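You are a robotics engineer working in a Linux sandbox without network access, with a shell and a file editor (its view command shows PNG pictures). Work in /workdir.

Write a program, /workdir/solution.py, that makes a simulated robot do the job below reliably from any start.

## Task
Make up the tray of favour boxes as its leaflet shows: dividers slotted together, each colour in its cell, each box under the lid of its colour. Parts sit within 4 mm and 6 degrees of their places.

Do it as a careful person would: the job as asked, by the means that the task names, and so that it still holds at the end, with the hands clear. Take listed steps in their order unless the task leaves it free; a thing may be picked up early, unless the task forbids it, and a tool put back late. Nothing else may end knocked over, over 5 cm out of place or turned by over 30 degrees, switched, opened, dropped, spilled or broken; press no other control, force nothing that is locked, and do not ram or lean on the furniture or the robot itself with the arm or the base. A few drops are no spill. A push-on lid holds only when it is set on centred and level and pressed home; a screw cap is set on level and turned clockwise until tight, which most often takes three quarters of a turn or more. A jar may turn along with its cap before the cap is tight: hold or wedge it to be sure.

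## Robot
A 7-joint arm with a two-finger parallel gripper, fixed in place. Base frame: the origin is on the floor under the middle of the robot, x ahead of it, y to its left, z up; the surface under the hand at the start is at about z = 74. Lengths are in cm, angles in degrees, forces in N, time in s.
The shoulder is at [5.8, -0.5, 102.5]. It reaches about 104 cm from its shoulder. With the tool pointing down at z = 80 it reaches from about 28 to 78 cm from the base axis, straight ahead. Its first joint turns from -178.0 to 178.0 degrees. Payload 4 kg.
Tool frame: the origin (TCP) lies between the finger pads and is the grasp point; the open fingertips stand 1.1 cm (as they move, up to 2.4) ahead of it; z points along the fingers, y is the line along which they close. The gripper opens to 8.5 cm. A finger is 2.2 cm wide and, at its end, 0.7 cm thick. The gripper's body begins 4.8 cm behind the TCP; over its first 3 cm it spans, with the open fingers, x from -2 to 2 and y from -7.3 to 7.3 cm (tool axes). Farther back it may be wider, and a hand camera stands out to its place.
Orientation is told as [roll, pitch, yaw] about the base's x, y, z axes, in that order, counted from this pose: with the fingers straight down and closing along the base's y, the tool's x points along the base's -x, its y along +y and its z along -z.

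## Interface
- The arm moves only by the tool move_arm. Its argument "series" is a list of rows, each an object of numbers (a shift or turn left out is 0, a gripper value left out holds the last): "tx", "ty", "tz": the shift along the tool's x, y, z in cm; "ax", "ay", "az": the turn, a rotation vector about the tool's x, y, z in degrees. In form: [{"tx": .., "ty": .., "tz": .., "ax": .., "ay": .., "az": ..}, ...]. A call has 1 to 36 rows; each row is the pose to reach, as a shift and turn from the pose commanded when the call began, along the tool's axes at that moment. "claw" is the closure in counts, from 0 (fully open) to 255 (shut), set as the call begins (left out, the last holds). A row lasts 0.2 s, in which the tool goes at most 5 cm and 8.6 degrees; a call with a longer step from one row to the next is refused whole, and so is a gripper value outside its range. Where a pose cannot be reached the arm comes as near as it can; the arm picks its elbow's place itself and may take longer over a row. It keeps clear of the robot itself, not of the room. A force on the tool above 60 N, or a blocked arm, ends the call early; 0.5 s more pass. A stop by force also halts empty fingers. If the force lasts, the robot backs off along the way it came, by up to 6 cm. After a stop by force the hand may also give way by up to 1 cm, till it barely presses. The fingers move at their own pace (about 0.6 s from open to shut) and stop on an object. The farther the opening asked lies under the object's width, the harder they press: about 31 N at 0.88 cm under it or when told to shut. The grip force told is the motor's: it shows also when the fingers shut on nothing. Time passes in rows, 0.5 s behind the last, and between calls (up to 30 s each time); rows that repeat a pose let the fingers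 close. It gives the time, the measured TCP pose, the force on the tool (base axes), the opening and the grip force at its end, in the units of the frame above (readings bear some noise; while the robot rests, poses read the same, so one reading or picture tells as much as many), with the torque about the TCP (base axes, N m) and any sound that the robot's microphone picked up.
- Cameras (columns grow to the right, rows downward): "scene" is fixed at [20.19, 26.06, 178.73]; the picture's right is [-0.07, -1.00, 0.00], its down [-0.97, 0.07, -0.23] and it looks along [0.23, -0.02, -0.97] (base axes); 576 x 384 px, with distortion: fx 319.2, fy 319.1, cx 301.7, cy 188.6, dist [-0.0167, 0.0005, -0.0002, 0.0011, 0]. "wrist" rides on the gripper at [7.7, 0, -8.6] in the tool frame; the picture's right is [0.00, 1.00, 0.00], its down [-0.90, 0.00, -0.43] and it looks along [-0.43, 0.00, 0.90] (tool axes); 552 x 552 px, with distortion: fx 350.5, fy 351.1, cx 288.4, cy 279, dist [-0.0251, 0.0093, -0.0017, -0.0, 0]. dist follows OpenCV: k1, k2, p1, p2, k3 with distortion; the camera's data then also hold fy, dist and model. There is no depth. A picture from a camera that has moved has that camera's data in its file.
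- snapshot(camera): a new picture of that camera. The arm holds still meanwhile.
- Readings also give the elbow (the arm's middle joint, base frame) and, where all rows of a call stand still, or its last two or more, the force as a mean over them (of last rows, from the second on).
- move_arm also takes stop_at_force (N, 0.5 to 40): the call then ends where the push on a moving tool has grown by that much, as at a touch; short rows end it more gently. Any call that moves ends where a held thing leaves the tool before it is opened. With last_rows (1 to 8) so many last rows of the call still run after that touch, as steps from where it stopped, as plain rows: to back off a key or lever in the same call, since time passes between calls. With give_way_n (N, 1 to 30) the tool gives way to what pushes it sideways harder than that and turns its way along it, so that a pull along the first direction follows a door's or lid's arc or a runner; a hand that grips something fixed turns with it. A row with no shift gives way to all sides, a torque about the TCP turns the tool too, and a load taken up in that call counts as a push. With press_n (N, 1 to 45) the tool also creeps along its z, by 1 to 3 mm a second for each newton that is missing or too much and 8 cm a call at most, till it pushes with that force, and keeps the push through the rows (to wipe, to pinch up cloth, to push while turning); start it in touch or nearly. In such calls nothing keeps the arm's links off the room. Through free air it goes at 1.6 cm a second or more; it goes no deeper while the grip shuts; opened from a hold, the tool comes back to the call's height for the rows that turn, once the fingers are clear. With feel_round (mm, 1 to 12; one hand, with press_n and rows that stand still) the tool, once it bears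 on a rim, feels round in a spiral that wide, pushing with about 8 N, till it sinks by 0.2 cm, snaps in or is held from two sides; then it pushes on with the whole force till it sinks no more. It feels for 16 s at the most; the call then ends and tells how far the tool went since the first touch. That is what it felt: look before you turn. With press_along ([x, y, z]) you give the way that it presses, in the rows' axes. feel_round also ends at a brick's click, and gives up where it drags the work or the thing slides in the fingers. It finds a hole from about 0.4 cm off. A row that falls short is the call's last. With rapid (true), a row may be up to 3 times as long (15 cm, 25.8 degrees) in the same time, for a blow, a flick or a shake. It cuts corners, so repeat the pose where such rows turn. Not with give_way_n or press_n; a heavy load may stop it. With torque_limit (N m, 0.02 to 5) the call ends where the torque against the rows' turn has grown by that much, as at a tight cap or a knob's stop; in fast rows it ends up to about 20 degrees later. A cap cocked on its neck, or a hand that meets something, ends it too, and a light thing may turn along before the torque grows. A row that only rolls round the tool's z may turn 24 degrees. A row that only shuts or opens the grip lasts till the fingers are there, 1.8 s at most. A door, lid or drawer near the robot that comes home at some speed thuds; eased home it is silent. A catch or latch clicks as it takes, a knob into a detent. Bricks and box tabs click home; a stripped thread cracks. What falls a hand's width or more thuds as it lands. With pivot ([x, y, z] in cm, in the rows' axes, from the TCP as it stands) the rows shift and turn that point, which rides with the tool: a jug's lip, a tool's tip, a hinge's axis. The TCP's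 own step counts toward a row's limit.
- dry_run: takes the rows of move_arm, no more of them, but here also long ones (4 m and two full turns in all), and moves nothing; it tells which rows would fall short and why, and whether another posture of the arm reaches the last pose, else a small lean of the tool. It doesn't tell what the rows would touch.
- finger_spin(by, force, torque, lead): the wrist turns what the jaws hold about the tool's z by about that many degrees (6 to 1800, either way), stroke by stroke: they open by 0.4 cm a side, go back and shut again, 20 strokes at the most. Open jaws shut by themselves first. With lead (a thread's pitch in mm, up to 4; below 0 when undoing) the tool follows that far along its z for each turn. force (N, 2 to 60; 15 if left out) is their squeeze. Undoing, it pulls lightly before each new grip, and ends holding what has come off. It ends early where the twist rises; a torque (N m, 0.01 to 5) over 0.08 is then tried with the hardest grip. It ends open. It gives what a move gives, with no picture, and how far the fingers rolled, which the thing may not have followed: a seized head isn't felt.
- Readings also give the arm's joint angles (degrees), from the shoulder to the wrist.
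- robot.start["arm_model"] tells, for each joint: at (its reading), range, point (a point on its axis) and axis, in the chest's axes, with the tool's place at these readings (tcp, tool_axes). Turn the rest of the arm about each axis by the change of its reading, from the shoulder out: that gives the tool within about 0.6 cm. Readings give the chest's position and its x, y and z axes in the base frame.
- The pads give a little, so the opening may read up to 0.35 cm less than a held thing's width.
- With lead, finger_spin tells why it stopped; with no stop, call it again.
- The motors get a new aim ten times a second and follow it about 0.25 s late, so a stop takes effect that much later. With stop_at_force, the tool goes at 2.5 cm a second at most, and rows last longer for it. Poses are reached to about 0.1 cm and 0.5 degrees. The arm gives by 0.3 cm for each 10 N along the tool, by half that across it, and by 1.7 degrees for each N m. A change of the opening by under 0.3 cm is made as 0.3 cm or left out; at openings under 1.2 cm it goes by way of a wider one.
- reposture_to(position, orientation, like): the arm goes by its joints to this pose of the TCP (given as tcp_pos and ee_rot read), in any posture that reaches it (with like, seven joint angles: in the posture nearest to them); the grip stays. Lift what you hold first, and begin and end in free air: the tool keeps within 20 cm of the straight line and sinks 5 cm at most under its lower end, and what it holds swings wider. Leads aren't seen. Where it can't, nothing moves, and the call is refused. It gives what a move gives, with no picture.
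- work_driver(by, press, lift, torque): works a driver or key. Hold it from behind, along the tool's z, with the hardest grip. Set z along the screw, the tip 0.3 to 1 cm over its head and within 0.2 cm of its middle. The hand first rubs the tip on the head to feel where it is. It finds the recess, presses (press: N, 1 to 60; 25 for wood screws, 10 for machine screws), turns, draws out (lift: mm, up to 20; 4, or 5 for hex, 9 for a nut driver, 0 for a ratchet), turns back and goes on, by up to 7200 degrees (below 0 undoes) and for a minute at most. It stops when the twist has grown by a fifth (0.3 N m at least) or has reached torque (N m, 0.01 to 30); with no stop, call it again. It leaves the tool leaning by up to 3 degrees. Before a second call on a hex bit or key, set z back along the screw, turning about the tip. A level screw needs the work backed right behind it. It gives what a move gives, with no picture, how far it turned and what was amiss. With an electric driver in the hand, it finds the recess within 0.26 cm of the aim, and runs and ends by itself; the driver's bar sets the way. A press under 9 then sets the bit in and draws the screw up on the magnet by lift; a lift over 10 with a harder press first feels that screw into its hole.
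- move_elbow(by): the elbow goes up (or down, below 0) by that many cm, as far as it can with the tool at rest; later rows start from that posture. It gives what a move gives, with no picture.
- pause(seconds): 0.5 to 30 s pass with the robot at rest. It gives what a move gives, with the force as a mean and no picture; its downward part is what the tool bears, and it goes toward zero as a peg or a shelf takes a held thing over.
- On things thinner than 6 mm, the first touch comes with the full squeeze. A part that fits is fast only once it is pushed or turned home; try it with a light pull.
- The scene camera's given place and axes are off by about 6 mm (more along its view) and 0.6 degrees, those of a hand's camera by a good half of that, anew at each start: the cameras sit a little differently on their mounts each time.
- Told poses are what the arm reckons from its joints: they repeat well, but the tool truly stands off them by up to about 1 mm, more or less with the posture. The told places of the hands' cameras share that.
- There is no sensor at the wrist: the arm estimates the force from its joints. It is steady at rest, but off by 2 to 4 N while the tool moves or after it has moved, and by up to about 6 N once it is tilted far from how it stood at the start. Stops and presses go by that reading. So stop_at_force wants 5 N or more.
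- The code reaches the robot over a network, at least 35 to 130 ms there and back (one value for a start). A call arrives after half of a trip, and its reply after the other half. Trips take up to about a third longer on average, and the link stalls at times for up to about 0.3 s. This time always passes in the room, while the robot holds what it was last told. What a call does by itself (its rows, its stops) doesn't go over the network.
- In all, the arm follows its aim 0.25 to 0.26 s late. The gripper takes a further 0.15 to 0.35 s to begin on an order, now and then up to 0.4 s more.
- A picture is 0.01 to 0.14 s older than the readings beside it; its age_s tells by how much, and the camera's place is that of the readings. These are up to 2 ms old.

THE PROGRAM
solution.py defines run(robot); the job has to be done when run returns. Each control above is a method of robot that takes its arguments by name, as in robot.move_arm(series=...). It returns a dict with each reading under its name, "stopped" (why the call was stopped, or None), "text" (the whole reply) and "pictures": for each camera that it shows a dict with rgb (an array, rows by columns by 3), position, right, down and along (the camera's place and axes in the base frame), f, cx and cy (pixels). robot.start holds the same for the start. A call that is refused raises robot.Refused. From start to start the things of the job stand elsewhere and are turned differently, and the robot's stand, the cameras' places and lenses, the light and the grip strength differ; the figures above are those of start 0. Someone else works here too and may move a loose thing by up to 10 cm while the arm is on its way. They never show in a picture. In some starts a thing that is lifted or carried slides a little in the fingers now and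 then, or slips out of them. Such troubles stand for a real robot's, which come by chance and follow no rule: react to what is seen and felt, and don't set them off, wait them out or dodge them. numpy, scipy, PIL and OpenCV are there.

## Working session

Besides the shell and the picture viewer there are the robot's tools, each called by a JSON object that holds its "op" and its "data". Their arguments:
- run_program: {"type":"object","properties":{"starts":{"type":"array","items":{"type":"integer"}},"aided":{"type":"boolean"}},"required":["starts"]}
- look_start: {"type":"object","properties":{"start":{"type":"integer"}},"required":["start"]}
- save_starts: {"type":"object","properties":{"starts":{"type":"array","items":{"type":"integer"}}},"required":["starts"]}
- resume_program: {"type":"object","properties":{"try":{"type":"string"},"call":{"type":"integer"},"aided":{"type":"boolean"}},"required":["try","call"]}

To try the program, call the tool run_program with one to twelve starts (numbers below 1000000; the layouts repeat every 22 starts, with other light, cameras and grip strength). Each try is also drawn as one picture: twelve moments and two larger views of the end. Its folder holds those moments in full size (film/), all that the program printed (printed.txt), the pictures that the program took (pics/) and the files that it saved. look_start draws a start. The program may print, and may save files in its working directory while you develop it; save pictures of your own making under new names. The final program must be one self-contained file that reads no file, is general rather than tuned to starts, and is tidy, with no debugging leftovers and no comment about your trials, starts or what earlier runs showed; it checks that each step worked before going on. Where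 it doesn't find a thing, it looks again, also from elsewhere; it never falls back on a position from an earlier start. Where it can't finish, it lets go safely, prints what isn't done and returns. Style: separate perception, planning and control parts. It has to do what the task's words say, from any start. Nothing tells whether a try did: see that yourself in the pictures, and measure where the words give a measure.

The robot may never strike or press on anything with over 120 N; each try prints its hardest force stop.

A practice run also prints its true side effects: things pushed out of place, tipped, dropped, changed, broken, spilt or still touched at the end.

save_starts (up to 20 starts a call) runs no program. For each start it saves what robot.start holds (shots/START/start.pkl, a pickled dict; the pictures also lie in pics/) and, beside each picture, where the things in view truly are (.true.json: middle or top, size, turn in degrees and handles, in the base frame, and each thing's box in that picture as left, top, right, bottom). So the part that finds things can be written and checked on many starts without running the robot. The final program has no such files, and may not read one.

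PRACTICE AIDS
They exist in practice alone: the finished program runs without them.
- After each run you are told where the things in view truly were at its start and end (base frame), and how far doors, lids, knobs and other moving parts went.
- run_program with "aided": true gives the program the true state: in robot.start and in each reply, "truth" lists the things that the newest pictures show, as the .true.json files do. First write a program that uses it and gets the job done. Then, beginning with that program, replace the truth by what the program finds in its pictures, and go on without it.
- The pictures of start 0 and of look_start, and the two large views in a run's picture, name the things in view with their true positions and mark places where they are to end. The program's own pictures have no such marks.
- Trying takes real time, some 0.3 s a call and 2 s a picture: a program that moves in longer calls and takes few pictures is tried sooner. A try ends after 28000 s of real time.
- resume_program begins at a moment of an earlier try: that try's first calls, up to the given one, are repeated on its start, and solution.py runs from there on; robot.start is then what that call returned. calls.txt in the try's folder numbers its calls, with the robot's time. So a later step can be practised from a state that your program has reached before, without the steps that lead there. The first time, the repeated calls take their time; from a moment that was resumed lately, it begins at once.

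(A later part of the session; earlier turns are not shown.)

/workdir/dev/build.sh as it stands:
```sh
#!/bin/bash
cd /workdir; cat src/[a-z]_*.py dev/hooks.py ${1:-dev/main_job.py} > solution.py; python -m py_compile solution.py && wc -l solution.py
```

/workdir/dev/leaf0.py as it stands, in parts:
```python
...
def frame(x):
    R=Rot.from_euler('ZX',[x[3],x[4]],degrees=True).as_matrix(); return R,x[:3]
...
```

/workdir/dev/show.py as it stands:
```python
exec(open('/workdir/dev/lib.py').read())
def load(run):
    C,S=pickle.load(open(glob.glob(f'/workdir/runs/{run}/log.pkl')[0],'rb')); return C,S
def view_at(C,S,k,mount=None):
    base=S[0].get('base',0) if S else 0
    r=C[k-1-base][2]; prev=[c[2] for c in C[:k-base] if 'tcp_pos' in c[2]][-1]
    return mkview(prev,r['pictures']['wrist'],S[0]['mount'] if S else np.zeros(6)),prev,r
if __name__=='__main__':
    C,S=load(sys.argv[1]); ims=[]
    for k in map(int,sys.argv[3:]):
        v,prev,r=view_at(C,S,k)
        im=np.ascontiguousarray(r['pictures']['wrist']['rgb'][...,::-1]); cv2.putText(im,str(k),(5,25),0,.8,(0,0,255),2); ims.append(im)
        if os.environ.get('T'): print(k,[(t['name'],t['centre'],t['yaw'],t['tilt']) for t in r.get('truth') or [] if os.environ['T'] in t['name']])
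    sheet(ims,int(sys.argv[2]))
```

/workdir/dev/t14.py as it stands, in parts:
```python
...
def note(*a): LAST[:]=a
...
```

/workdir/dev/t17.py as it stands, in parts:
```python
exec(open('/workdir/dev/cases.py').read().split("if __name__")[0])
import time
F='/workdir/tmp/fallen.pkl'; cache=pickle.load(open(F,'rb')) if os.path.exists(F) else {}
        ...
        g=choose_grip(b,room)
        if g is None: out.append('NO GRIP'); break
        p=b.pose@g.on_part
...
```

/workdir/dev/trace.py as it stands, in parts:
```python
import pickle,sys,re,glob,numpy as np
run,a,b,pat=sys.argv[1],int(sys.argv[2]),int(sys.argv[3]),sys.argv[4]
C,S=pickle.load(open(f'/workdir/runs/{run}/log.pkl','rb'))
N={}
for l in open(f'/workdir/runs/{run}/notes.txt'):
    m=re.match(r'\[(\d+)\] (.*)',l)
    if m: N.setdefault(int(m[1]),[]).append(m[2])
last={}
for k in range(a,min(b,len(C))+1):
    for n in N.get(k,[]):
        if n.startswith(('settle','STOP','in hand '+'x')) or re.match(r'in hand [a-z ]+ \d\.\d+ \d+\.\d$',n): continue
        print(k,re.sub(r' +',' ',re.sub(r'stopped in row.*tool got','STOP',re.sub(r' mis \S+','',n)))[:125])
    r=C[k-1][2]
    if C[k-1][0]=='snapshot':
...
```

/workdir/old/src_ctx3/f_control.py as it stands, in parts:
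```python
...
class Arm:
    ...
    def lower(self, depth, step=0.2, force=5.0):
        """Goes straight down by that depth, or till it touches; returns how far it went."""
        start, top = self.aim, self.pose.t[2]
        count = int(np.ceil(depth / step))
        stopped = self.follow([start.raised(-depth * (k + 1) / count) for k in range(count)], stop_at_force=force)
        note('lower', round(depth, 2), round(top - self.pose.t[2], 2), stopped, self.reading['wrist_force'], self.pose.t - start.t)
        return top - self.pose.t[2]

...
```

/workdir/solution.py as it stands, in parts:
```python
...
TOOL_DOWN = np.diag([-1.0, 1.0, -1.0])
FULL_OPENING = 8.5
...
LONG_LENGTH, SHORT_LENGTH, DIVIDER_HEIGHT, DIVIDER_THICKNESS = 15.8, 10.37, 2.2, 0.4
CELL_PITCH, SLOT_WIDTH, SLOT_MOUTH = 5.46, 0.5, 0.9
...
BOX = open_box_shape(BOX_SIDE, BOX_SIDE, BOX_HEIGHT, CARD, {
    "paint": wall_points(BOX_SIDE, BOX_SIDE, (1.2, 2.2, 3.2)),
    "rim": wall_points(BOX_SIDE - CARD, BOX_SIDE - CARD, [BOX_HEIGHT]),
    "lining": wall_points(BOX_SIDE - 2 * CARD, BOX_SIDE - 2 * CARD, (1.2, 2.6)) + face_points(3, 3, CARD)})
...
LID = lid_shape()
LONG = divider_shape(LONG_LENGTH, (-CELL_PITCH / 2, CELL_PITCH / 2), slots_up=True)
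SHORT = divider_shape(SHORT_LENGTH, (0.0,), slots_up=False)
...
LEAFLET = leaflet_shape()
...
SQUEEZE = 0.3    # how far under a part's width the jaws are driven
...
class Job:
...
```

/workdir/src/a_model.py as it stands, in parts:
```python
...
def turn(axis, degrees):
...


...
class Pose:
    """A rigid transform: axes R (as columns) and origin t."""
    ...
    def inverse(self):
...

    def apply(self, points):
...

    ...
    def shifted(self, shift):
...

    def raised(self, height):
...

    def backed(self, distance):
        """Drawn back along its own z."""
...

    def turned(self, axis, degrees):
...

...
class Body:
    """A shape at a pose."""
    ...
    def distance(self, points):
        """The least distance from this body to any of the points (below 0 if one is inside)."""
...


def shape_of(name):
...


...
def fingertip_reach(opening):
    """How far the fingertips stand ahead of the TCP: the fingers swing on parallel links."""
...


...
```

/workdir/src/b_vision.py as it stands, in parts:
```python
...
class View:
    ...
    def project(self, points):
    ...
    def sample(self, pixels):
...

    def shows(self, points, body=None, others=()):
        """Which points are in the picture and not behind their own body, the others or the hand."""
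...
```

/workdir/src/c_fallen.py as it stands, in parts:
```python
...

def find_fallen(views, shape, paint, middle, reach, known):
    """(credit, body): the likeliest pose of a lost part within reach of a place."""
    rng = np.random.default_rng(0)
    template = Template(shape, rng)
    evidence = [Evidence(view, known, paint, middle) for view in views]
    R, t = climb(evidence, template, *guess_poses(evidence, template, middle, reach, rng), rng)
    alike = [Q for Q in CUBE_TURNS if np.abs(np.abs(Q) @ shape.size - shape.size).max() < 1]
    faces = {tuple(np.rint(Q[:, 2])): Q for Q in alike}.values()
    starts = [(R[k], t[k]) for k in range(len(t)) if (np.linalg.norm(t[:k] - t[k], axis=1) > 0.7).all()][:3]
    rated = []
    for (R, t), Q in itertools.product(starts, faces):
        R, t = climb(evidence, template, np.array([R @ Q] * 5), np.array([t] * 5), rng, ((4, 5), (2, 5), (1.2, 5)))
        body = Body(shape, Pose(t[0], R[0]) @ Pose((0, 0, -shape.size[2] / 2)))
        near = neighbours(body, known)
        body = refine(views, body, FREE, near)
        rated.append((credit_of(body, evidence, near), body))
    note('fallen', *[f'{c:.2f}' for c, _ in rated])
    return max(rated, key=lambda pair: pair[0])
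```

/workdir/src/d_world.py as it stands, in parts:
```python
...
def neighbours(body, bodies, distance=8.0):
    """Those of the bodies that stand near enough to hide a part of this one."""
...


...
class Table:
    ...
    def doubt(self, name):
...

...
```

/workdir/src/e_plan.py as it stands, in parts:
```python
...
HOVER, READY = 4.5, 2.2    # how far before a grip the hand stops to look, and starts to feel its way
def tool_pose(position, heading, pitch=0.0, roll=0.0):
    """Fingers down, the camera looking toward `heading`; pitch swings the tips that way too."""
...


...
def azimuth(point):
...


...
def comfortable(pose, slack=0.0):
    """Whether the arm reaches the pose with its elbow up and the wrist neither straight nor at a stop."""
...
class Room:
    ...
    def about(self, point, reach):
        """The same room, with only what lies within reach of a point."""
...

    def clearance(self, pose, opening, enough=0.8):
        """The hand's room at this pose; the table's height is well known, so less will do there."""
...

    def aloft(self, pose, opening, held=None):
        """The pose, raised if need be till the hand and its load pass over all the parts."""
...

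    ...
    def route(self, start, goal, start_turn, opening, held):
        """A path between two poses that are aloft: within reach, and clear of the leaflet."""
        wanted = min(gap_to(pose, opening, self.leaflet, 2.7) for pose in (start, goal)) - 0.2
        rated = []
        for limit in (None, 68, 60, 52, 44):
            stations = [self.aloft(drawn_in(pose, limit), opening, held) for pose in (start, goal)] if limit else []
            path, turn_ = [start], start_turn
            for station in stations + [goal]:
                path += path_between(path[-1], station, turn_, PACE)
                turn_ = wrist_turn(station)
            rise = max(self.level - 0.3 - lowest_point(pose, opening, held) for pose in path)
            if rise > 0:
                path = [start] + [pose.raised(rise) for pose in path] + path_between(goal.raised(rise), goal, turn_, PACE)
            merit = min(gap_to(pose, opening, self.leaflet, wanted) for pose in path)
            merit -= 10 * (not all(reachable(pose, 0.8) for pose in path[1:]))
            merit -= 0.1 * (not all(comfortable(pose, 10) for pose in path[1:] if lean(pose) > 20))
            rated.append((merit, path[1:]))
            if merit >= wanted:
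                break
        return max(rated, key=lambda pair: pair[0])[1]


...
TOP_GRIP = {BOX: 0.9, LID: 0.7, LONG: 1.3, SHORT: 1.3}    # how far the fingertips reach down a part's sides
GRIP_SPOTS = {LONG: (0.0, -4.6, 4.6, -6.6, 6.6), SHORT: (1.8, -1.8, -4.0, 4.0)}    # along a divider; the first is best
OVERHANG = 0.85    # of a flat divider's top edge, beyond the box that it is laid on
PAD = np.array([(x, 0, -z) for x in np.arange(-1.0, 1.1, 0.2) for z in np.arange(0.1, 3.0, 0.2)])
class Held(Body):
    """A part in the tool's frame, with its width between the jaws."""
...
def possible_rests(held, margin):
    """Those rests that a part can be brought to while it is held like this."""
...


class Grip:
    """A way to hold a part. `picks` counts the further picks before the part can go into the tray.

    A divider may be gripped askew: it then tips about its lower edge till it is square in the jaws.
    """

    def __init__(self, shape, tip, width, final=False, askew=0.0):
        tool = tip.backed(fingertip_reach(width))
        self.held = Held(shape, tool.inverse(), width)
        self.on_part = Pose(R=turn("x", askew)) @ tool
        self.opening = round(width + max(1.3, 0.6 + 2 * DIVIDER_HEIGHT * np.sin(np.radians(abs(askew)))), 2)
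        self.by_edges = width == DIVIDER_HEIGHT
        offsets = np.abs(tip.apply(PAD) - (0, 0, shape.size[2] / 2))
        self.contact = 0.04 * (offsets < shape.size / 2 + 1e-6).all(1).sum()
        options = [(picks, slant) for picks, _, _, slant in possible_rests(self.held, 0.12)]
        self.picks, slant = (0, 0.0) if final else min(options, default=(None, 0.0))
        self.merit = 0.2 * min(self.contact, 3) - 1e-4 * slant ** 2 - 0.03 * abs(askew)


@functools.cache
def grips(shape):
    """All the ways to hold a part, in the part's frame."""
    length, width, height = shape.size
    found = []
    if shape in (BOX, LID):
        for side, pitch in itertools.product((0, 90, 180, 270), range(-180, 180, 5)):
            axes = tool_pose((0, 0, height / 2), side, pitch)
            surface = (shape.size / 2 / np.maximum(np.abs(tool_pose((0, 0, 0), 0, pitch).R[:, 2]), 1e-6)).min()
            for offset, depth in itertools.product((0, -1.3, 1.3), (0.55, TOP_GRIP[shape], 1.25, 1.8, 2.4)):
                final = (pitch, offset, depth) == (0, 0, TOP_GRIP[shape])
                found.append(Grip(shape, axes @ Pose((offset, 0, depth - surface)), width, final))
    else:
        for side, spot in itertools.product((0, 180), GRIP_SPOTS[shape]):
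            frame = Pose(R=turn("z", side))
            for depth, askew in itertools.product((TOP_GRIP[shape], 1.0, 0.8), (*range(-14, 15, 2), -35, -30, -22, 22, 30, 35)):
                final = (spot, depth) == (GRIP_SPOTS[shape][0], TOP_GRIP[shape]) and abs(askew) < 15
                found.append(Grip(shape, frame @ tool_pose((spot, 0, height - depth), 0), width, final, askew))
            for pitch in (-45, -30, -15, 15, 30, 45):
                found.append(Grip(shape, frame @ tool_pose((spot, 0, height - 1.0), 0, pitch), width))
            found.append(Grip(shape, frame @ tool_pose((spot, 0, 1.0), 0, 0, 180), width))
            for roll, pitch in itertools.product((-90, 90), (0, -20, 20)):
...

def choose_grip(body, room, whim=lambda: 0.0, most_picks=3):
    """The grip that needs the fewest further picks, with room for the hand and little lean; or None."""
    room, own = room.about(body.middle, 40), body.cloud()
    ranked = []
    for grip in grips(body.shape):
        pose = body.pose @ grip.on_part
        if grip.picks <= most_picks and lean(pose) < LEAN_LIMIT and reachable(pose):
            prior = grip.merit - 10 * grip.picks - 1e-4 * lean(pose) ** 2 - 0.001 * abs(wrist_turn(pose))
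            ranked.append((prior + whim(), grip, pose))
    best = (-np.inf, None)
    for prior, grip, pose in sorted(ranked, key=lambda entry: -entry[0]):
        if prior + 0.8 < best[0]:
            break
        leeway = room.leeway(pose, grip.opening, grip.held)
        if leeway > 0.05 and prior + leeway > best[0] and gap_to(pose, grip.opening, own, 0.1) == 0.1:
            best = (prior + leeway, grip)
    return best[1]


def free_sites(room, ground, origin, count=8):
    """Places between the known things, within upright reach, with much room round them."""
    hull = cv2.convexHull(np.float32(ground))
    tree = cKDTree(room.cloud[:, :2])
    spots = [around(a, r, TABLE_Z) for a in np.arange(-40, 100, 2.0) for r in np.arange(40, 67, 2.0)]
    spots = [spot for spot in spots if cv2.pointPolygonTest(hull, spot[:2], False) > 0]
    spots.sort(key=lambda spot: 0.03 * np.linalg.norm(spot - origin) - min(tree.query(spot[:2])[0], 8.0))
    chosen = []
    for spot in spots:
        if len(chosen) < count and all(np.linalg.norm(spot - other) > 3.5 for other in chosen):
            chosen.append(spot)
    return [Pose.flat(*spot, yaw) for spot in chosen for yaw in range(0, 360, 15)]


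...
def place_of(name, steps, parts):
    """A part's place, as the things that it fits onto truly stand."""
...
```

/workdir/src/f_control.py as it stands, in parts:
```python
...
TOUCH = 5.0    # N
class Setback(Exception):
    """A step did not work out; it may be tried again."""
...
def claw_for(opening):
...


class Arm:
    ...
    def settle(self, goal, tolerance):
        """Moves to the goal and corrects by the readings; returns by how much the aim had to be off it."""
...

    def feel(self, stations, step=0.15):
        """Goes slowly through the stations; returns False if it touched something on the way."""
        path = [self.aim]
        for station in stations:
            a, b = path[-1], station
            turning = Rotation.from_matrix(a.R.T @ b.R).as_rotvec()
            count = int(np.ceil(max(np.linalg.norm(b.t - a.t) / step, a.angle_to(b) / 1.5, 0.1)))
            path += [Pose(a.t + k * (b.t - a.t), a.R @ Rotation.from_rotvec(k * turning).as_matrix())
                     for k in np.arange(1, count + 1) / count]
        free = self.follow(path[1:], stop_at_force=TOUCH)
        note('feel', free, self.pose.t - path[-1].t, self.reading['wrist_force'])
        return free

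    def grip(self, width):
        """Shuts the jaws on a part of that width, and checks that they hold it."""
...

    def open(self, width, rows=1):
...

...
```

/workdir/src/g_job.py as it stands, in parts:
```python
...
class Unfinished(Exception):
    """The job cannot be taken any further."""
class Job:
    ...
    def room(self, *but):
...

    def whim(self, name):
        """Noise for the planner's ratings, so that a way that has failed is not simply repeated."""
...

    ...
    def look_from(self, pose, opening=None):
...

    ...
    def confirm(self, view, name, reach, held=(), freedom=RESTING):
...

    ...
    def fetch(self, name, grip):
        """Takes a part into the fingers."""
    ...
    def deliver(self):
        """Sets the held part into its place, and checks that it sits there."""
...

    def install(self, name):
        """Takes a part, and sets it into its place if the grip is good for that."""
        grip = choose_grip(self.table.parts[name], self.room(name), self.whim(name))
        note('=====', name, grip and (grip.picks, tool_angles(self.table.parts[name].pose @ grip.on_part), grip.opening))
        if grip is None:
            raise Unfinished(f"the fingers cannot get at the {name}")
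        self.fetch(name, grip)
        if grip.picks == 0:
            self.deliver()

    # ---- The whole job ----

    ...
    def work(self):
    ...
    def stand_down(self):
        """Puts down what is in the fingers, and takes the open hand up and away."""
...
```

View /workdir/tmp/m1.png

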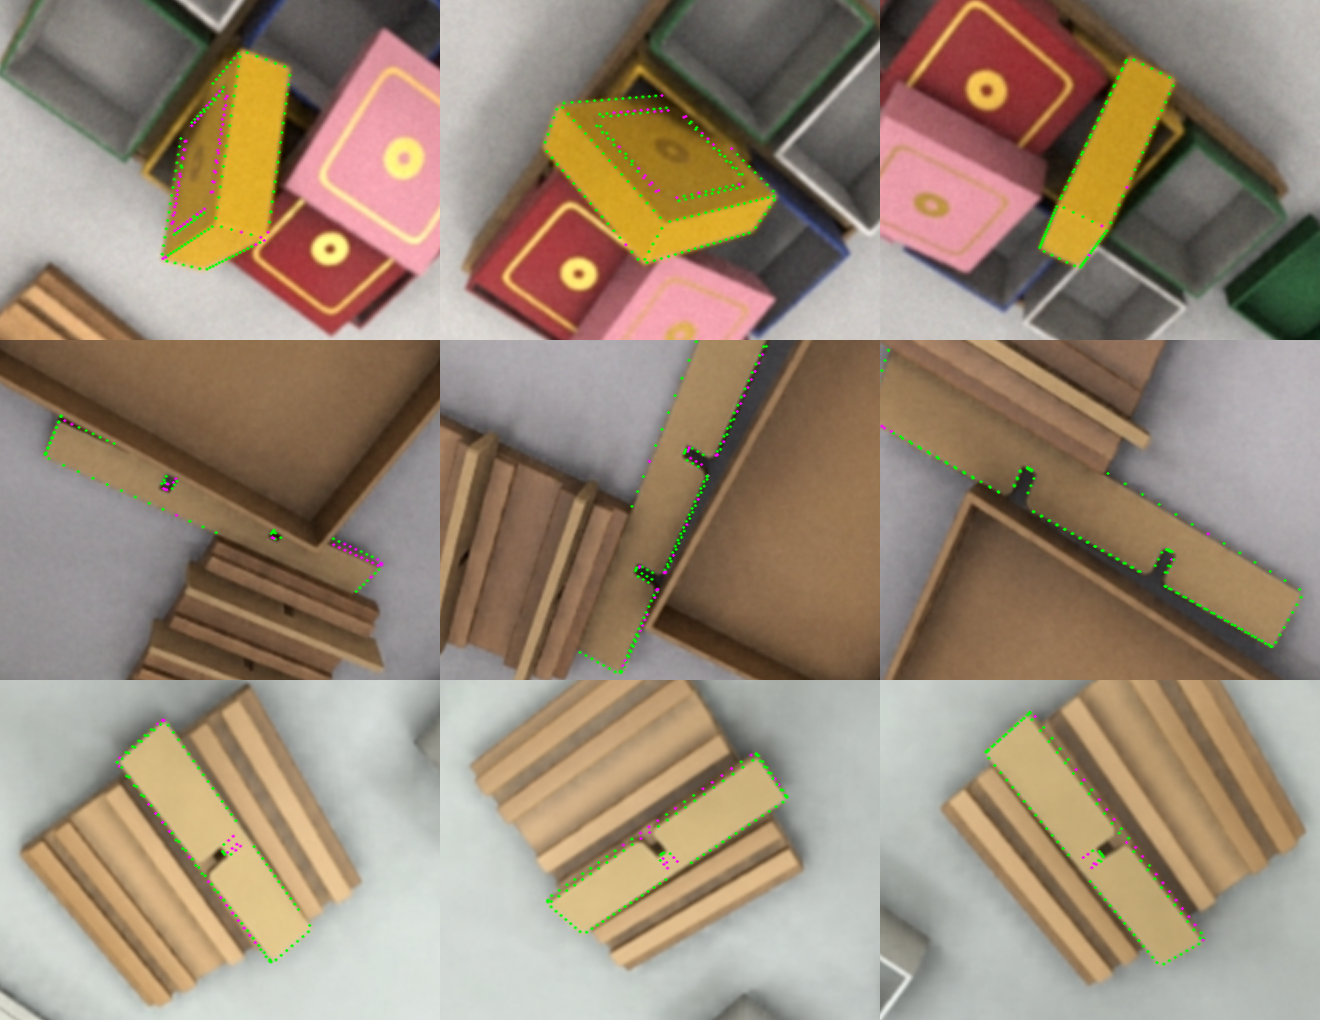

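```bash
cd /workdir && python - <<'E'
p='/workdir/src/e_plan.py'; s=open(p).read()
a=s.index('class Grip:'); b=s.index('def choose_grip(')
s=s[:a]+'''class Grip:
    """A way to hold a part. `picks` counts the further picks before the part can go into the tray.

    A divider may be gripped askew: it then tips about its lower edge till it is square in the jaws.
    """

    def __init__(self, shape, tip, width, final=False, askew=0.0):
        tool = tip.backed(fingertip_reach(width))
        self.held = Held(shape, tool.inverse(), width)
        self.on_part = Pose(R=turn("x", askew)) @ tool
        self.by_edges = width == DIVIDER_HEIGHT
        swing = 2 * DIVIDER_HEIGHT * np.sin(np.radians(abs(askew)))
        self.opening = round(width + (0.8 if self.by_edges else max(1.3, 0.6 + swing)), 2)
        offsets = np.abs(tip.apply(PAD) - (0, 0, shape.size[2] / 2))
        self.contact = 0.04 * (offsets < shape.size / 2 + 1e-6).all(1).sum()
        options = [(picks, slant) for picks, _, _, slant in possible_rests(self.held, 0.12)]
        self.picks, slant = (0, 0.0) if final else min(options, default=(None, 0.0))
        self.merit = 0.2 * min(self.contact * (7 if self.by_edges else 1), 3) - 1e-4 * slant ** 2 - 0.03 * abs(askew)


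def carton_grips(shape):
    """Grips on a box or lid: across two walls at any slant, or across its height."""
    middle = (0, 0, shape.size[2] / 2)
    for side, pitch in itertools.product((0, 90, 180, 270), range(-180, 180, 5)):
        axes = tool_pose(middle, side, pitch)
        surface = (shape.size / 2 / np.maximum(np.abs(axes.R[:, 2]), 1e-6)).min()
        for offset, depth in itertools.product((0, -1.3, 1.3), (0.55, TOP_GRIP[shape], 1.25, 1.8, 2.4)):
            final = (pitch, offset, depth) == (0, 0, TOP_GRIP[shape])
            yield Grip(shape, axes @ Pose((offset, 0, depth - surface)), shape.size[1], final)
    for side, roll, short in itertools.product(range(0, 360, 15), (-90, 90), (0.8, 1.6)):
        yield Grip(shape, tool_pose(middle, side, 0, roll).backed(short), shape.size[2])


def divider_grips(shape):
    """Grips on a divider: by its faces from above or below, or by its long edges."""
    height, best_spot, half = DIVIDER_HEIGHT, GRIP_SPOTS[shape][0], shape.size[0] / 2
    for side in (Pose(), Pose().turned("z", 180)):
        for spot in GRIP_SPOTS[shape]:
            for depth, askew in itertools.product((TOP_GRIP[shape], 1.0, 0.8), ASKEW):
                final = (spot, depth) == (best_spot, TOP_GRIP[shape]) and abs(askew) < 15
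                yield Grip(shape, side @ tool_pose((spot, 0, height - depth), 0), DIVIDER_THICKNESS, final, askew)
            for pitch, roll in itertools.product((0, -15, 15, -30, 30, -45, 45), (0, 180)):
                yield Grip(shape, side @ tool_pose((spot, 0, height / 2), 0, pitch, roll), DIVIDER_THICKNESS)
        spots = GRIP_SPOTS[shape] + (-half, half, -half - 0.5, half + 0.5)
        for spot, roll, tilt, pitch in itertools.product(spots, (-90, 90), (0, -8, 8, -16, 16), (0, -20, 20)):
            axes = side @ tool_pose((spot, 0, height / 2), 0, 0, roll + tilt).turned("y", pitch)
            reach = 0.05 + 1.1 * (np.sin(np.radians(abs(tilt))) - np.sin(np.radians(abs(pitch))))
            yield Grip(shape, axes.backed(-reach), height)


@functools.cache
def grips(shape):
    """All the ways to hold a part that lead somewhere, in the part's frame."""
    found = carton_grips(shape) if shape in (BOX, LID) else divider_grips(shape)
    return [grip for grip in found if grip.picks is not None and grip.contact > (0.1 if grip.by_edges else 1.1)]


'''+s[b:]
s=s.replace('''OVERHANG = 0.85 ''','''ASKEW = (*range(-14, 15, 2), -22, 22, -30, 30, -35, 35)
OVERHANG = 0.85 ''')
s=s.replace('''def free_sites(''','''def choose_drag(body, room, whim):
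    """(the shut hand's pose on top of a part that cannot be gripped, the shift that frees it); or None."""
    near, cloud = room.about(body.middle, 40), body.cloud()
    central = cloud[np.linalg.norm((cloud - body.middle)[:, :2], axis=1) < 2.6]
    top = central[np.argmax(central[:, 2] - 0.1 * np.linalg.norm((central - body.middle)[:, :2], axis=1))]
    rated = []
    for heading, outward in itertools.product(range(0, 360, 30), (0, 20, 40)):
        R = turn("z", azimuth(top)) @ turn("y", -outward) @ turn("z", heading) @ TOOL_DOWN
        pose = Pose(top, R).backed(fingertip_reach(0.0))
        if comfortable(pose) and comfortable(room.aloft(pose, 0.0)):
            rated.append((near.clearance(pose.raised(0.2), 0.0) - 0.01 * outward, pose))
    if not rated:
        return None
    pose = max(rated, key=lambda pair: pair[0])[1]
    rated = []
    for heading, length in itertools.product(range(0, 360, 45), (1.0, 2.5)):
        shift = length * turn("z", body.pose.yaw + heading)[:, 0]
        moved = Body(body.shape, body.pose.shifted(shift))
        squeeze = min(moved.distance(near.cloud), near.clearance(pose.shifted(shift).raised(0.2), 0.0), 0.3)
        rated.append((5 * squeeze + bool(choose_grip(moved, room)) + 0.1 * length + whim(), shift))
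    return pose, max(rated, key=lambda pair: pair[0])[1]


def free_sites(''')
open(p,'w').write(s)

p='/workdir/src/c_fallen.py'; s=open(p).read()
s=s.replace('''def find_fallen(''','''def slot_contrast(views, body, known):
    """How much the places of a divider's slots differ from the faces beside them."""
    slots, height = ((-CELL_PITCH / 2, CELL_PITCH / 2), 1.75) if body.shape is LONG else ((0.0,), 0.45)
    total = 0.0
    for view, x, y in itertools.product(views, slots, (-DIVIDER_THICKNESS / 2, DIVIDER_THICKNESS / 2)):
        points = body.pose.apply([(x + dx, y, height) for dx in (-0.9, -0.15, 0, 0.15, 0.9)])
        if view.shows(points[[0, -1]], body, known).all():
            colours = view.sample(view.project(points)[None])[0]
            total += np.linalg.norm(colours[1:-1] - colours[[0, -1]].mean(0), axis=1).max()
    return total


def find_fallen(''')
s=s.replace('''    return max(rated, key=lambda pair: pair[0])''','''    credit, body = max(rated, key=lambda pair: pair[0])
    if shape in (LONG, SHORT):
        flipped = Body(shape, body.pose @ Pose((0, 0, DIVIDER_HEIGHT), turn("x", 180)))
        note('slots', *[round(slot_contrast(views, b, neighbours(b, known))) for b in (body, flipped)])
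        body = max((body, flipped), key=lambda b: slot_contrast(views, b, neighbours(b, known)))
    return credit, body''')
open(p,'w').write(s)

p='/workdir/src/g_job.py'; s=open(p).read()
s=s.replace('''        if grip is None:
            raise Unfinished(f"the fingers cannot get at the {name}")
        self.fetch(name, grip)
        if grip.picks == 0:
            self.deliver()
''','''        if grip is None:
            self.drag_free(name)
            return
        self.fetch(name, grip)
        if grip.picks == 0:
            self.deliver()
''')
s=s.replace('''    def install(self, name):''','''    def drag_free(self, name):
        """Rests the shut fingers on a part that they cannot get round, and draws it a little way."""
        arm, table = self.arm, self.table
        drag = choose_drag(table.parts[name], self.room(name), self.whim(name))
        if drag is None:
            raise Unfinished(f"the {name} is out of reach")
        pose, shift = drag
        self.confirm(self.look_from(pose.backed(HOVER), FULL_OPENING), name, 0.6)
        arm.open(0.0)
        arm.settle(pose.raised(1.5), 0.1)
        table.doubt(name)
        arm.feel([pose.raised(-1.2)])
        if not self.in_tray_cell(name):
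            arm.feel([arm.aim.raised(-0.05).shifted(shift)], force=2 * TOUCH)
        raise Setback(f"the {name} had to be worked free")

    def install(self, name):''')
s=s.replace('''        if not self.in_tray_cell(name):
''','''        if np.linalg.norm((table.parts[name].middle - self.place_of(name).t)[:2]) > 0.5:
''')
open(p,'w').write(s)
p='/workdir/src/f_control.py'; s=open(p).read()
s=s.replace("def feel(self, stations, step=0.15):","def feel(self, stations, step=0.15, force=TOUCH):").replace("stop_at_force=TOUCH)","stop_at_force=force)")
open(p,'w').write(s)
E
python - <<'E'
import pickle
c=pickle.load(open('/workdir/tmp/fallen.pkl','rb'))
for k in ('15.0','15.1','15.2','17.0','18.0'): c.pop(k)
pickle.dump(c,open('/workdir/tmp/fallen.pkl','wb'))
E
sed -i 's/^import time$/import time\ndef note(*a):\n    if a[0]=="slots": print(*a,end=" ")/' dev/t17.py; python dev/t17.py 13.4 15.0 15.1 15.2 17.0 18.0 15.3
```

```text
13.4 yellow lid z79.8 t78 [2 [30 14] c4.2 l0.8] -> t90 z76.6 [-15   0] [1 [45  0] c1.8 l0.8] -> t0 z74.8 [-45   0] [0 [0 0] c1.8 l0.8] 3s
slots 742 38 15.0 long divid z74.5 t78 NO GRIP 1s
slots 101 22 15.1 first shor z76.7 t16 [0 [16  0] c3.1 l0.8] 0s
slots 81 42 15.2 second sho z76.6 t15 [0 [15  0] c3.1 l0.8] 0s
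15.3 red box z76.4 t90 [2 [0 0] c4.3 l0.8] -> t90 z76.4 [0 0] [1 [30  0] c2.3 l0.8] -> t0 z76.0 [-60   0] [0 [0 0] c2.2 l0.8] 4s
slots 1175 27 17.0 long divid z77.4 t91 [2 [0 1] c0.4 l0.8] -> t90 z78.2 [0 0] [1 [ 0 55] c3.1 l0.6] -> t0 z75.1 [0 0] [0 [0 0] c3.1 l0.8] 2s
slots 7 587 18.0 second sho z75.5 t108 [2 [ 1 10] c0.2 l0.2] -> t90 z78.2 [ 0 -8] [1 [ 0 60] c3.1 l0.5] -> t0 z75.1 [0 0] [0 [0 0] c3.1 l0.4] 3s
```

```bash
cd /workdir && sed -i "s/if g is None: out.append('NO GRIP'); break/if g is None:\n            d=choose_drag(b,room,lambda:0); out.append('DRAG %s'%b.pose.local(b.pose.t+d[1]).round(1)); b=Body(b.shape,b.pose.shifted(d[1])); continue/" dev/t17.py && python dev/t17.py 15.0
cat > dev/hooks.py <<'E'


# ---- dev hooks ----
import pickle, time, traceback
np.set_printoptions(precision=2, suppress=True, linewidth=200)
CALLS = []; NOTES = open('notes.txt', 'w'); BASE = 0; STATES = []
def note(*a):
    if len(a) == 3 and isinstance(a[1], Sighting):
        s, b = a[1], a[2]
        d = s.body.pose.t - b.pose.t
        rv = Rotation.from_matrix(s.body.pose.R @ b.pose.R.T).as_rotvec(degrees=True)
        a = (a[0], f'sup {s.support:.2f} view {s.in_view:.2f} {s.colour} mis {s.misfit:.1f} at', s.body.pose.t, f'yaw {s.body.pose.yaw:.1f} d', d, 'r', rv)
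    print(f'[{BASE + len(CALLS)}]', *[round(float(x), 2) if isinstance(x, (float, np.floating)) else x for x in a], file=NOTES, flush=True)
class Recorder:
    """Logs calls; with chaos > 0 it opens the jaws now and then during a carry (practice of recoveries only)."""
    def __init__(self, robot, chaos=None):
        self._r = robot; self.start = robot.start; self.Refused = robot.Refused; self.chaos = chaos; self.job = None
    def log(self, name, k):
        r = getattr(self._r, name)(**k)
        CALLS.append((name, k, {a: b for a, b in r.items()}))
        if r.get('stopped') and 'as much as was asked' not in r['stopped']: note('STOP', name, r['stopped'])
        return r
    def __getattr__(self, name):
        def call(**k):
            job = self.job
            if name == 'move_arm' and self.chaos and job.arm.load_width and 'claw' not in k:
                n = self.chaos(job, k)
                if n is not None:
                    w = job.arm.load_width; note('CHAOS', job.carried, n, len(k['series']))
                    rows = k['series']; P = [Pose([r[a] for a in ('tx', 'ty', 'tz')], Rotation.from_rotvec([r[a] for a in ('ax', 'ay', 'az')], degrees=True).as_matrix()) for r in rows]
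                    def rel(base, poses):
                        return [dict(zip(("tx", "ty", "tz", "ax", "ay", "az"), np.r_[(s := base.inverse() @ p).t, Rotation.from_matrix(s.R).as_rotvec(degrees=True)].tolist())) for p in poses]
                    base = Pose()
                    if n: self.log(name, dict(series=rows[:n])); base = P[n - 1]
                    self.log(name, dict(series=rel(base, P[n:n + 3]), claw=claw_for(w + 1.0)))
                    r = self.log(name, dict(series=[{'tx': 0}], claw=claw_for(w - SQUEEZE)))
                    r['stopped'] = 'stopped: the held thing left the tool' if r['grip_width'] < w - 0.18 else 'stopped (chaos)'
                    return r
            return self.log(name, k)
        return call
def pack(job):
    t = job.table; P = lambda p: (p.t, p.R)
    return dict(call=BASE + len(CALLS), base=BASE, mount=t.mount, parts={n: P(b.pose) for n, b in t.parts.items()}, lost=dict(t.lost), steps={n: P(p) for n, p in job.steps.items()}, ground=list(t.ground),
                leaflet=t.leaflet and P(t.leaflet.pose), tic=P(job.arm.tool_in_camera), aim=P(job.arm.aim), carried=job.carried, held=job.held and (P(job.held.pose), job.held.width),
                setbacks=dict(job.setbacks), picks=dict(job.picks))
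def unpack(job, s):
    t = job.table
    t.mount = s['mount']; t.parts = {n: Body(shape_of(n), Pose(*p)) for n, p in s['parts'].items()}; t.ground = s['ground']; t.lost = s['lost']; job.steps = {n: Pose(*p) for n, p in s['steps'].items()}
    t.leaflet = Body(LEAFLET, Pose(*s['leaflet'])); job.arm.tool_in_camera = Pose(*s['tic']); job.arm.aim = Pose(*s['aim']); job.carried = s['carried']
    if s['held']: job.held = job.grasp = Held(shape_of(job.carried), Pose(*s['held'][0]), s['held'][1]); job.arm.load_width = s['held'][1]
def dev_run(robot, chaos=None, state=None, stop=None):
    rec = Recorder(robot, chaos); job = rec.job = Job(rec); act = job.act
    def logged():
        STATES.append(pack(job))
        if stop and stop(job): raise Unfinished('dev stop')
        return act()
    job.act = logged
    if state: unpack(job, state); job.survey = lambda: None
    try:
        job.work(); print('DONE', dict(job.setbacks))
    except Exception as e:
        note(traceback.format_exc()); print('FAILED', repr(e)[:150], dict(job.setbacks))
    try:
        STATES.append(pack(job)); rec.chaos = None; job.stand_down()
    except Exception as e:
        note(traceback.format_exc())
    pickle.dump((CALLS, STATES), open('log.pkl', 'wb'))
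E
cat > dev/main_job.py <<'E'
def run(robot):
    dev_run(robot)
E
dev/build.sh; df -h /workdir | tail -1; du -sh runs
```

```text
15.0 long divid z74.5 t78 DRAG [ 1.8  0.4 -1.7] [2 [0 4] c0.9 l0.2] -> t90 z78.2 [ 0 -8] [1 [  0 -60] c3.1 l0.8] -> t0 z75.1 [0 0] [0 [0 0] c3.1 l0.8] 19s
2187 solution.py
/dev/vda        252G  4.1G   78G   5% /
2.6G	runs
```

{"op": "run_program", "data": {"starts": [3,10], "aided": true}}

```text
start 3: the program ran to its end; ended at 720 s after 411 calls; force stops 0; side effects: none; picture: runs/014_start3/film.png
truly, at the start (base frame, cm): brown favour tray middle [38.5, 31.6, 75.2], turned 40.0 degrees; long slotted divider middle [52.3, 47.8, 76.1], turned -51.0 degrees; short slotted divider middle [46.4, 43.0, 76.1], turned -51.0 degrees; short slotted divider middle [49.4, 45.4, 76.1], turned -51.0 degrees; red favour box middle [18.5, 44.8, 76.0], turned 138.0 degrees; red favour box lid middle [44.6, 14.3, 74.8], turned 72.0 degrees; yellow favour box middle [22.4, 34.2, 76.0], turned -110.0 degrees; yellow favour box lid middle [63.2, 3.9, 74.8], turned 121.0 degrees; green favour box middle [35.0, 55.6, 76.0], turned 77.0 degrees; green favour box lid middle [54.6, 12.3, 74.8], turned -42.0 degrees; pink favour box middle [30.0, 64.4, 76.0], turned 158.0 degrees; pink favour box lid middle [73.0, 30.9, 74.8], turned -158.0 degrees; blue favour box middle [9.9, 52.7, 76.0], turned 177.0 degrees; blue favour box lid middle [49.6, 24.8, 74.8], turned -32.0 degrees; white favour box middle [31.4, 46.2, 76.0], turned -76.0 degrees; white favour box lid middle [59.5, 19.3, 74.8], turned 69.0 degrees
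truly, at the end (base frame, cm): brown favour tray middle [38.5, 31.2, 75.2], turned 40.0 degrees; short slotted divider middle [36.4, 29.4, 75.4], turned -51.0 degrees; red favour box lid middle [32.6, 29.9, 77.7], turned 129.0 degrees; yellow favour box lid middle [36.8, 33.3, 77.7], turned -140.0 degrees; green favour box lid middle [41.0, 36.8, 77.7], turned -50.0 degrees; pink favour box lid middle [36.0, 25.7, 77.7], turned -51.0 degrees; blue favour box lid middle [40.2, 29.1, 77.7], turned 40.0 degrees; white favour box lid middle [44.3, 32.7, 77.7], turned 129.0 degrees; divider rack middle [49.3, 45.4, 74.7], turned -51.0 degrees; favour tray leaflet middle [61.7, 59.2, 87.3], turned -46.0 degrees
DONE {'pink box': 1, 'white box': 1, 'blue box': 1, 'yellow lid': 2}

start 10: the program ran to its end; ended at 639 s after 395 calls; force stops 0; side effects: none; picture: runs/014_start10/film.png
truly, at the start (base frame, cm): brown favour tray middle [39.6, 26.8, 75.2], turned 105.0 degrees; long slotted divider middle [64.6, 39.8, 76.1], turned -30.0 degrees; short slotted divider middle [60.8, 33.2, 76.1], turned -30.0 degrees; short slotted divider middle [62.7, 36.5, 76.1], turned -30.0 degrees; red favour box middle [29.8, 48.6, 76.0], turned -38.0 degrees; red favour box lid middle [48.0, 11.2, 74.8], turned 178.0 degrees; yellow favour box middle [26.2, 38.2, 76.0], turned 52.0 degrees; yellow favour box lid middle [69.2, 17.2, 74.8], turned -90.0 degrees; green favour box middle [38.2, 46.2, 76.0], turned 115.0 degrees; green favour box lid middle [59.6, 10.3, 74.8], turned -34.0 degrees; pink favour box middle [46.3, 56.4, 76.0], turned -112.0 degrees; pink favour box lid middle [66.7, 1.0, 74.8], turned -166.0 degrees; blue favour box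 middle [23.1, 53.8, 76.0], turned 127.0 degrees; blue favour box lid middle [77.0, 26.0, 74.8], turned -30.0 degrees; white favour box middle [51.3, 40.4, 76.0], turned -4.0 degrees; white favour box lid middle [53.8, 4.1, 74.8], turned 156.0 degrees
truly, at the end (base frame, cm): brown favour tray middle [39.5, 27.0, 75.2], turned 105.0 degrees; short slotted divider middle [38.9, 29.7, 75.4], turned -165.0 degrees; red favour box lid middle [40.8, 32.9, 77.7], turned -165.0 degrees; yellow favour box lid middle [42.2, 27.7, 77.7], turned 15.0 degrees; green favour box lid middle [43.6, 22.4, 77.7], turned 15.0 degrees; pink favour box lid middle [35.6, 31.5, 77.7], turned 105.0 degrees; blue favour box lid middle [37.0, 26.2, 77.7], turned -76.0 degrees; white favour box lid middle [38.3, 21.0, 77.7], turned -165.0 degrees; divider rack middle [62.7, 36.4, 74.7], turned -30.0 degrees
DONE {'first short divider': 1, 'pink box': 1, 'white box': 1, 'pink lid': 1}
```

```bash
cd /workdir && wc -l src/*.py | tail -9; for s in 3 10; do echo == $s; grep -B4 -A0 -E "SETBACK" runs/014_start$s/notes.txt | cut -c1-170; done
```

```text
   347 src/a_model.py
   187 src/b_vision.py
   222 src/c_detect.py
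   197 src/c_fallen.py
   239 src/d_world.py
   462 src/e_plan.py
   122 src/f_control.py
   342 src/g_job.py
  2118 total
== 3
[153] feel True [ 0.03 -0.01  0.02] [1.4, 0.4, 1.2]
[154] feel True [0.03 0.01 0.02] [-0.6, 0.3, 0.3]
[154] placed pink box [-1. -1.  0.] 0.0 [0.01 0.04 0.02] [-0.6, 0.3, 0.3]
[158] pink box sup 1.00 view 1.00 red mis 0.4 at [36.1  25.64 74.26] yaw 130.2 d [-0.05  0.05 -0.  ] r [ 0.12 -0.07 -0.  ]
[158] SETBACK pink box the pink box is not where it should be
--
[182] feel True [ 0.   -0.03  0.  ] [1.4, 0.8, -0.6]
[183] feel True [0.05 0.01 0.02] [-0.1, 1.3, 1.6]
[183] placed white box [-1. -1.  0.] 0.0 [0.03 0.05 0.02] [-0.1, 1.3, 1.6]
[187] white box sup 1.00 view 1.00 pink mis 2.4 at [44.41 32.59 74.26] yaw 40.3 d [-0.03  0.08  0.  ] r [0.18 0.2  0.1 ]
[187] SETBACK white box the white box is not where it should be
--
[211] settle [0.05 0.05 0.  ] 0.1
[212] feel True [ 0.01 -0.02 -0.02] [1.1, 2.4, 2.2]
[213] gripped 4.76 8.6
[215] STOP move_arm stopped in row 9: the held thing left the tool; the commanded pose is now the measured one
[215] SETBACK blue box the jaws are empty
--
[265] settle [ 0.05  0.03 -0.  ] 0.1
[266] feel True [-0.02 -0.04  0.01] [0.8, 1.0, 1.2]
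[267] gripped 5.2 8.5
[268] STOP move_arm stopped in row 6: the held thing left the tool; the commanded pose is now the measured one
[268] SETBACK yellow lid the jaws are empty
--
[281] settle [-0.01  0.07 -0.  ] 0.32
[282] feel True [ 0.02 -0.1  -0.  ] [1.6, 1.0, 0.4]
[283] gripped 5.2 9.1
[285] STOP move_arm stopped in row 4: the held thing left the tool; the commanded pose is now the measured one
[285] SETBACK yellow lid the jaws are empty
== 10
[59] tray sup 0.98 view 0.88 brown mis 0.3 at [39.64 26.77 74.  ] yaw -74.7 d [ 0.06 -0.08 -0.  ] r [ 0.   -0.    0.07]
[59] long divider sup 1.00 view 1.00 brown mis 0.5 at [39.64 26.78 74.25] yaw -74.6 d [-0.03  0.04 -0.  ] r [-0.   -0.   -0.03]
[61] settle [-0.02 -0.03 -0.  ] 0.25
[62] in hand sup 1.00 view 0.54 brown mis 0.6 at [38.81 29.38 77.18] yaw -164.9 d [ 0.02  0.01 -0.  ] r [-0.01  0.02  0.02]
[62] SETBACK first short divider the first short divider has slid in the fingers
--
[182] feel True [-0.02 -0.05 -0.02] [0.4, 1.1, 2.5]
[183] feel True [ 0.03 -0.01 -0.01] [0.1, 0.3, 3.3]
[183] placed pink box [-1. -1.  0.] 0.0 [ 0.04 -0.01 -0.01] [0.1, 0.3, 3.3]
[187] pink box sup 0.93 view 1.00 red mis 1.3 at [35.55 31.39 74.26] yaw 105.6 d [ 0.04 -0.02  0.02] r [ 0.01 -0.    0.28]
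[187] SETBACK pink box the pink box is not where it should be
--
[208] feel True [0.03 0.01 0.05] [-0.9, -0.2, 1.8]
[209] feel True [ 0.07 -0.    0.01] [-0.8, -0.7, 3.1]
[209] placed white box [-1. -1.  0.] 0.0 [0.07 0.   0.01] [-0.8, -0.7, 3.1]
[213] white box sup 1.00 view 1.00 green mis 2.3 at [38.28 20.95 74.27] yaw -74.5 d [ 0.   -0.01  0.02] r [-0.02  0.23  0.17]
[213] SETBACK white box the white box is not where it should be
--
[299] settle [ 0.03  0.04 -0.  ] 0.22
[300] feel True [ 0.04 -0.02 -0.04] [2.7, 0.9, 2.2]
[301] gripped 5.21 7.2
[303] STOP move_arm stopped in row 8: the held thing left the tool; the commanded pose is now the measured one
[303] SETBACK pink lid the jaws are empty
```

```bash
cd /workdir && for s in 3 10; do grep -E "placed|fallen [a-z]" runs/014_start$s/notes.txt | cut -c1-130; done
```

```text
[41] placed long divider [-1.  0.  0.] 0.0 [ 0.03 -0.01  0.18] [-0.5, 2.5, 0.9]
[60] placed first short divider [-1.  0.  0.] 0.0 [ 0.17 -0.2   0.04] [1.1, 1.9, 2.9]
[80] placed second short divider [-1.  0.  0.] 0.0 [-0.05  0.13  0.05] [0.6, 1.1, 3.0]
[100] placed red box [-1. -1.  0.] 0.0 [ 0.03 -0.04  0.04] [0.0, 1.4, 0.2]
[117] placed yellow box [-1. -1.  0.] 0.0 [0.03 0.03 0.03] [-0.1, -0.6, 0.9]
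[134] placed green box [-1. -1.  0.] 0.0 [0.04 0.01 0.02] [1.3, 0.5, 2.0]
[154] placed pink box [-1. -1.  0.] 0.0 [0.01 0.04 0.02] [-0.6, 0.3, 0.3]
[168] fallen pink box 0.7 [36.04 25.69 76.27] 0.87
[183] placed white box [-1. -1.  0.] 0.0 [0.03 0.05 0.02] [-0.1, 1.3, 1.6]
[197] fallen white box 0.48 [44.31 32.82 77.17] 97.99
[207] fallen white box 0.76 [44.38 32.59 76.26] 0.09
[225] fallen blue box 0.7 [21.87 39.2  75.94] 0.22
[240] placed blue box [-1. -1.  0.] 1.05 [ 0.04 -0.    1.08] [1.2, 0.2, 0.0]
[258] placed red lid [-1. -1.  0.] 0.55 [ 0.02 -0.03  0.53] [0.4, 1.2, 0.9]
[278] fallen yellow lid 0.81 [63.41  4.4  74.77] 0.1
[295] fallen yellow lid 0.8 [61.94  5.7  74.75] 0.51
[309] placed yellow lid [ 1. -1.  0.] 0.65 [-0.01  0.    0.62] [2.3, 2.6, 3.5]
[327] placed green lid [ 1. -1.  0.] 0.6 [0.04 0.   0.64] [0.2, 2.7, 0.2]
[360] placed pink lid [ 1. -1.  0.] 0.6 [0.04 0.04 0.54] [1.0, 1.5, 0.9]
[379] placed blue lid [1. 1. 0.] 0.9 [-0.01 -0.    0.87] [0.2, 1.8, 1.3]
[397] placed white lid [-1. -1.  0.] 0.9 [-0.02 -0.03  0.86] [2.2, 2.0, -0.2]
[44] placed long divider [-1.  0.  0.] 0.0 [0.04 0.02 0.07] [0.6, 0.2, 2.2]
[87] placed first short divider [1. 0. 0.] 0.0 [0.02 0.   0.06] [0.4, 1.3, 4.1]
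[107] placed second short divider [-1.  0.  0.] 0.0 [-0.02  0.01  0.06] [-0.6, 0.8, 4.1]
[126] placed red box [-1. -1.  0.] 0.0 [0.07 0.01 0.02] [1.1, 1.7, 2.2]
[146] placed yellow box [-1. -1.  0.] 0.0 [-0.    0.04  0.01] [-0.9, 1.5, 2.7]
[165] placed green box [-1. -1.  0.] 0.0 [0.02 0.01 0.01] [-0.2, 0.8, 3.2]
[183] placed pink box [-1. -1.  0.] 0.0 [ 0.04 -0.01 -0.01] [0.1, 0.3, 3.3]
[196] fallen pink box 0.7 [35.56 31.4  76.25] 0.44
[209] placed white box [-1. -1.  0.] 0.0 [0.07 0.   0.01] [-0.8, -0.7, 3.1]
[223] fallen white box 0.73 [38.35 20.95 76.2 ] 0.35
[237] placed blue box [-1. -1.  0.] 1.05 [ 0.06 -0.05  1.11] [1.0, 1.4, 2.0]
[256] placed red lid [-1. -1.  0.] 0.65 [ 0.05 -0.05  0.66] [0.6, 0.9, 2.8]
[273] placed yellow lid [-1. -1.  0.] 0.6 [0.03 0.02 0.61] [1.3, -0.2, 2.0]
[291] placed green lid [-1. -1.  0.] 0.55 [-0.02 -0.    0.51] [0.5, 2.9, 0.7]
[313] fallen pink lid 0.77 [53.62 11.14 74.77] 0.73
[329] placed pink lid [-1.  1.  0.] 0.6 [-0.02 -0.03  0.65] [-0.3, 2.3, 2.1]
[365] placed blue lid [-1. -1.  0.] 0.85 [-0.03 -0.03  0.95] [1.5, 2.0, 1.6]
[382] placed white lid [1. 1. 0.] 0.8 [-0.08 -0.03  0.84] [0.5, 0.9, 1.1]
```

```bash
cd /workdir && for s in 3 10; do grep -E "in hand" runs/014_start$s/notes.txt | head -9 | cut -c1-150; done; python dev/trace.py 014_start10 55 62 'short' | cut -c1-150; python dev/show.py 014_start10 2 59 62
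```

```text
[35] in hand sup 0.95 view 0.43 brown mis 0.5 at [38.4  31.59 80.  ] yaw 39.9 d [ 0.01 -0.01 -0.  ] r [-0.01  0.01 -0.  ]
[39] in hand sup 0.95 view 0.43 brown mis 0.5 at [38.61 31.73 77.19] yaw 39.6 d [ 0.01 -0.01 -0.  ] r [-0.01  0.02 -0.07]
[55] in hand sup 0.97 view 0.57 brown mis 0.5 at [36.21 29.85 80.  ] yaw 129.4 d [-0.1   0.17 -0.  ] r [-0.03 -0.02 -0.01]
[58] in hand sup 1.00 view 0.54 brown mis 0.5 at [36.4  29.73 77.2 ] yaw 129.3 d [ 0.04 -0.01 -0.  ] r [-0.01 -0.   -0.06]
[74] in hand sup 0.93 view 0.54 brown mis 0.5 at [40.59 33.2  79.99] yaw 129.6 d [ 0.03  0.01 -0.  ] r [0.01 0.01 0.06]
[78] in hand sup 1.00 view 0.57 brown mis 0.5 at [40.43 33.2  77.25] yaw 130.5 d [-0.06  0.12  0.01] r [-0.03 -0.03  0.01]
[94] in hand sup 0.98 view 0.78 red mis 0.7 at [27.51 25.39 79.92] yaw 40.6 d [-0.01 -0.03 -0.05] r [0.09 0.1  0.03]
[98] in hand sup 0.98 view 0.81 red mis 0.7 at [32.72 30.11 77.36] yaw 39.8 d [ 0.   -0.03 -0.06] r [0.04 0.01 0.03]
[112] in hand sup 0.94 view 0.78 yellow mis 0.4 at [31.9  28.94 79.87] yaw 40.3 d [ 0.01 -0.04 -0.04] r [-0.11  0.1   0.03]
[37] in hand sup 0.93 view 0.41 brown mis 0.4 at [39.62 26.87 80.05] yaw -74.7 d [-0.01  0.03  0.  ] r [0.   0.   0.05]
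[42] in hand sup 0.94 view 0.42 brown mis 0.6 at [39.63 26.57 77.25] yaw -74.6 d [-0.    0.04  0.  ] r [-0.    0.    0.09]
[59] in hand sup 0.92 view 0.57 brown mis 0.6 at [39.19 29.55 80.07] yaw -164.7 d [ 0.34  0.09 -0.  ] r [-0.01  0.02  0.07]
[62] in hand sup 1.00 view 0.54 brown mis 0.6 at [38.81 29.38 77.18] yaw -164.9 d [ 0.02  0.01 -0.  ] r [-0.01  0.02  0.02]
[65] in hand sup 0.98 view 0.57 brown mis 0.5 at [50.8  30.09 79.99] yaw 135.2 d [ 0.1  -0.09  0.  ] r [-0.01 -0.01  0.04]
[82] in hand sup 1.00 view 0.54 brown mis 0.6 at [38.88 29.38 80.02] yaw 15.7 d [-0.02 -0.   -0.  ] r [-0.01  0.02  0.1 ]
[85] in hand sup 1.00 view 0.54 brown mis 0.6 at [38.62 29.34 77.24] yaw 15.4 d [-0.02 -0.    0.  ] r [-0.    0.03  0.09]
[101] in hand sup 1.00 view 0.57 brown mis 0.7 at [40.41 24.11 80.07] yaw -164.6 d [ 0.04  0.   -0.  ] r [-0.01  0.03  0.06]
[105] in hand sup 1.00 view 0.57 brown mis 0.7 at [40.5  24.17 77.29] yaw -164.6 d [0.03 0.01 0.  ] r [-0.01  0.03  0.04]
55 feel True [ 0.04 0.04 -0.03] [0.8, -1.5, 0.8]
56 gripped 0.4 21.1
59 in hand sup 0.92 view 0.57 brown at [39.19 29.55 80.07] yaw -164.7 d [ 0.34 0.09 -0. ] r [-0.01 0.02 0.07]
59 tray sup 0.98 view 0.88 brown at [39.64 26.77 74. ] yaw -74.7 d [ 0.06 -0.08 -0. ] r [ 0. -0. 0.07]
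59 long divider sup 1.00 view 1.00 brown at [39.64 26.78 74.25] yaw -74.6 d [-0.03 0.04 -0. ] r [-0. -0. -0.03]
59    TRUE (sd,38.8,29.4,81.2,15,1) (sd,62.7,36.5,76.1,-30,0)
62 in hand sup 1.00 view 0.54 brown at [38.81 29.38 77.18] yaw -164.9 d [ 0.02 0.01 -0. ] r [-0.01 0.02 0.02]
62 SETBACK first short divider the first short divider has slid in the fingers
62    TRUE (sd,38.7,29.3,78.3,15,4)
```

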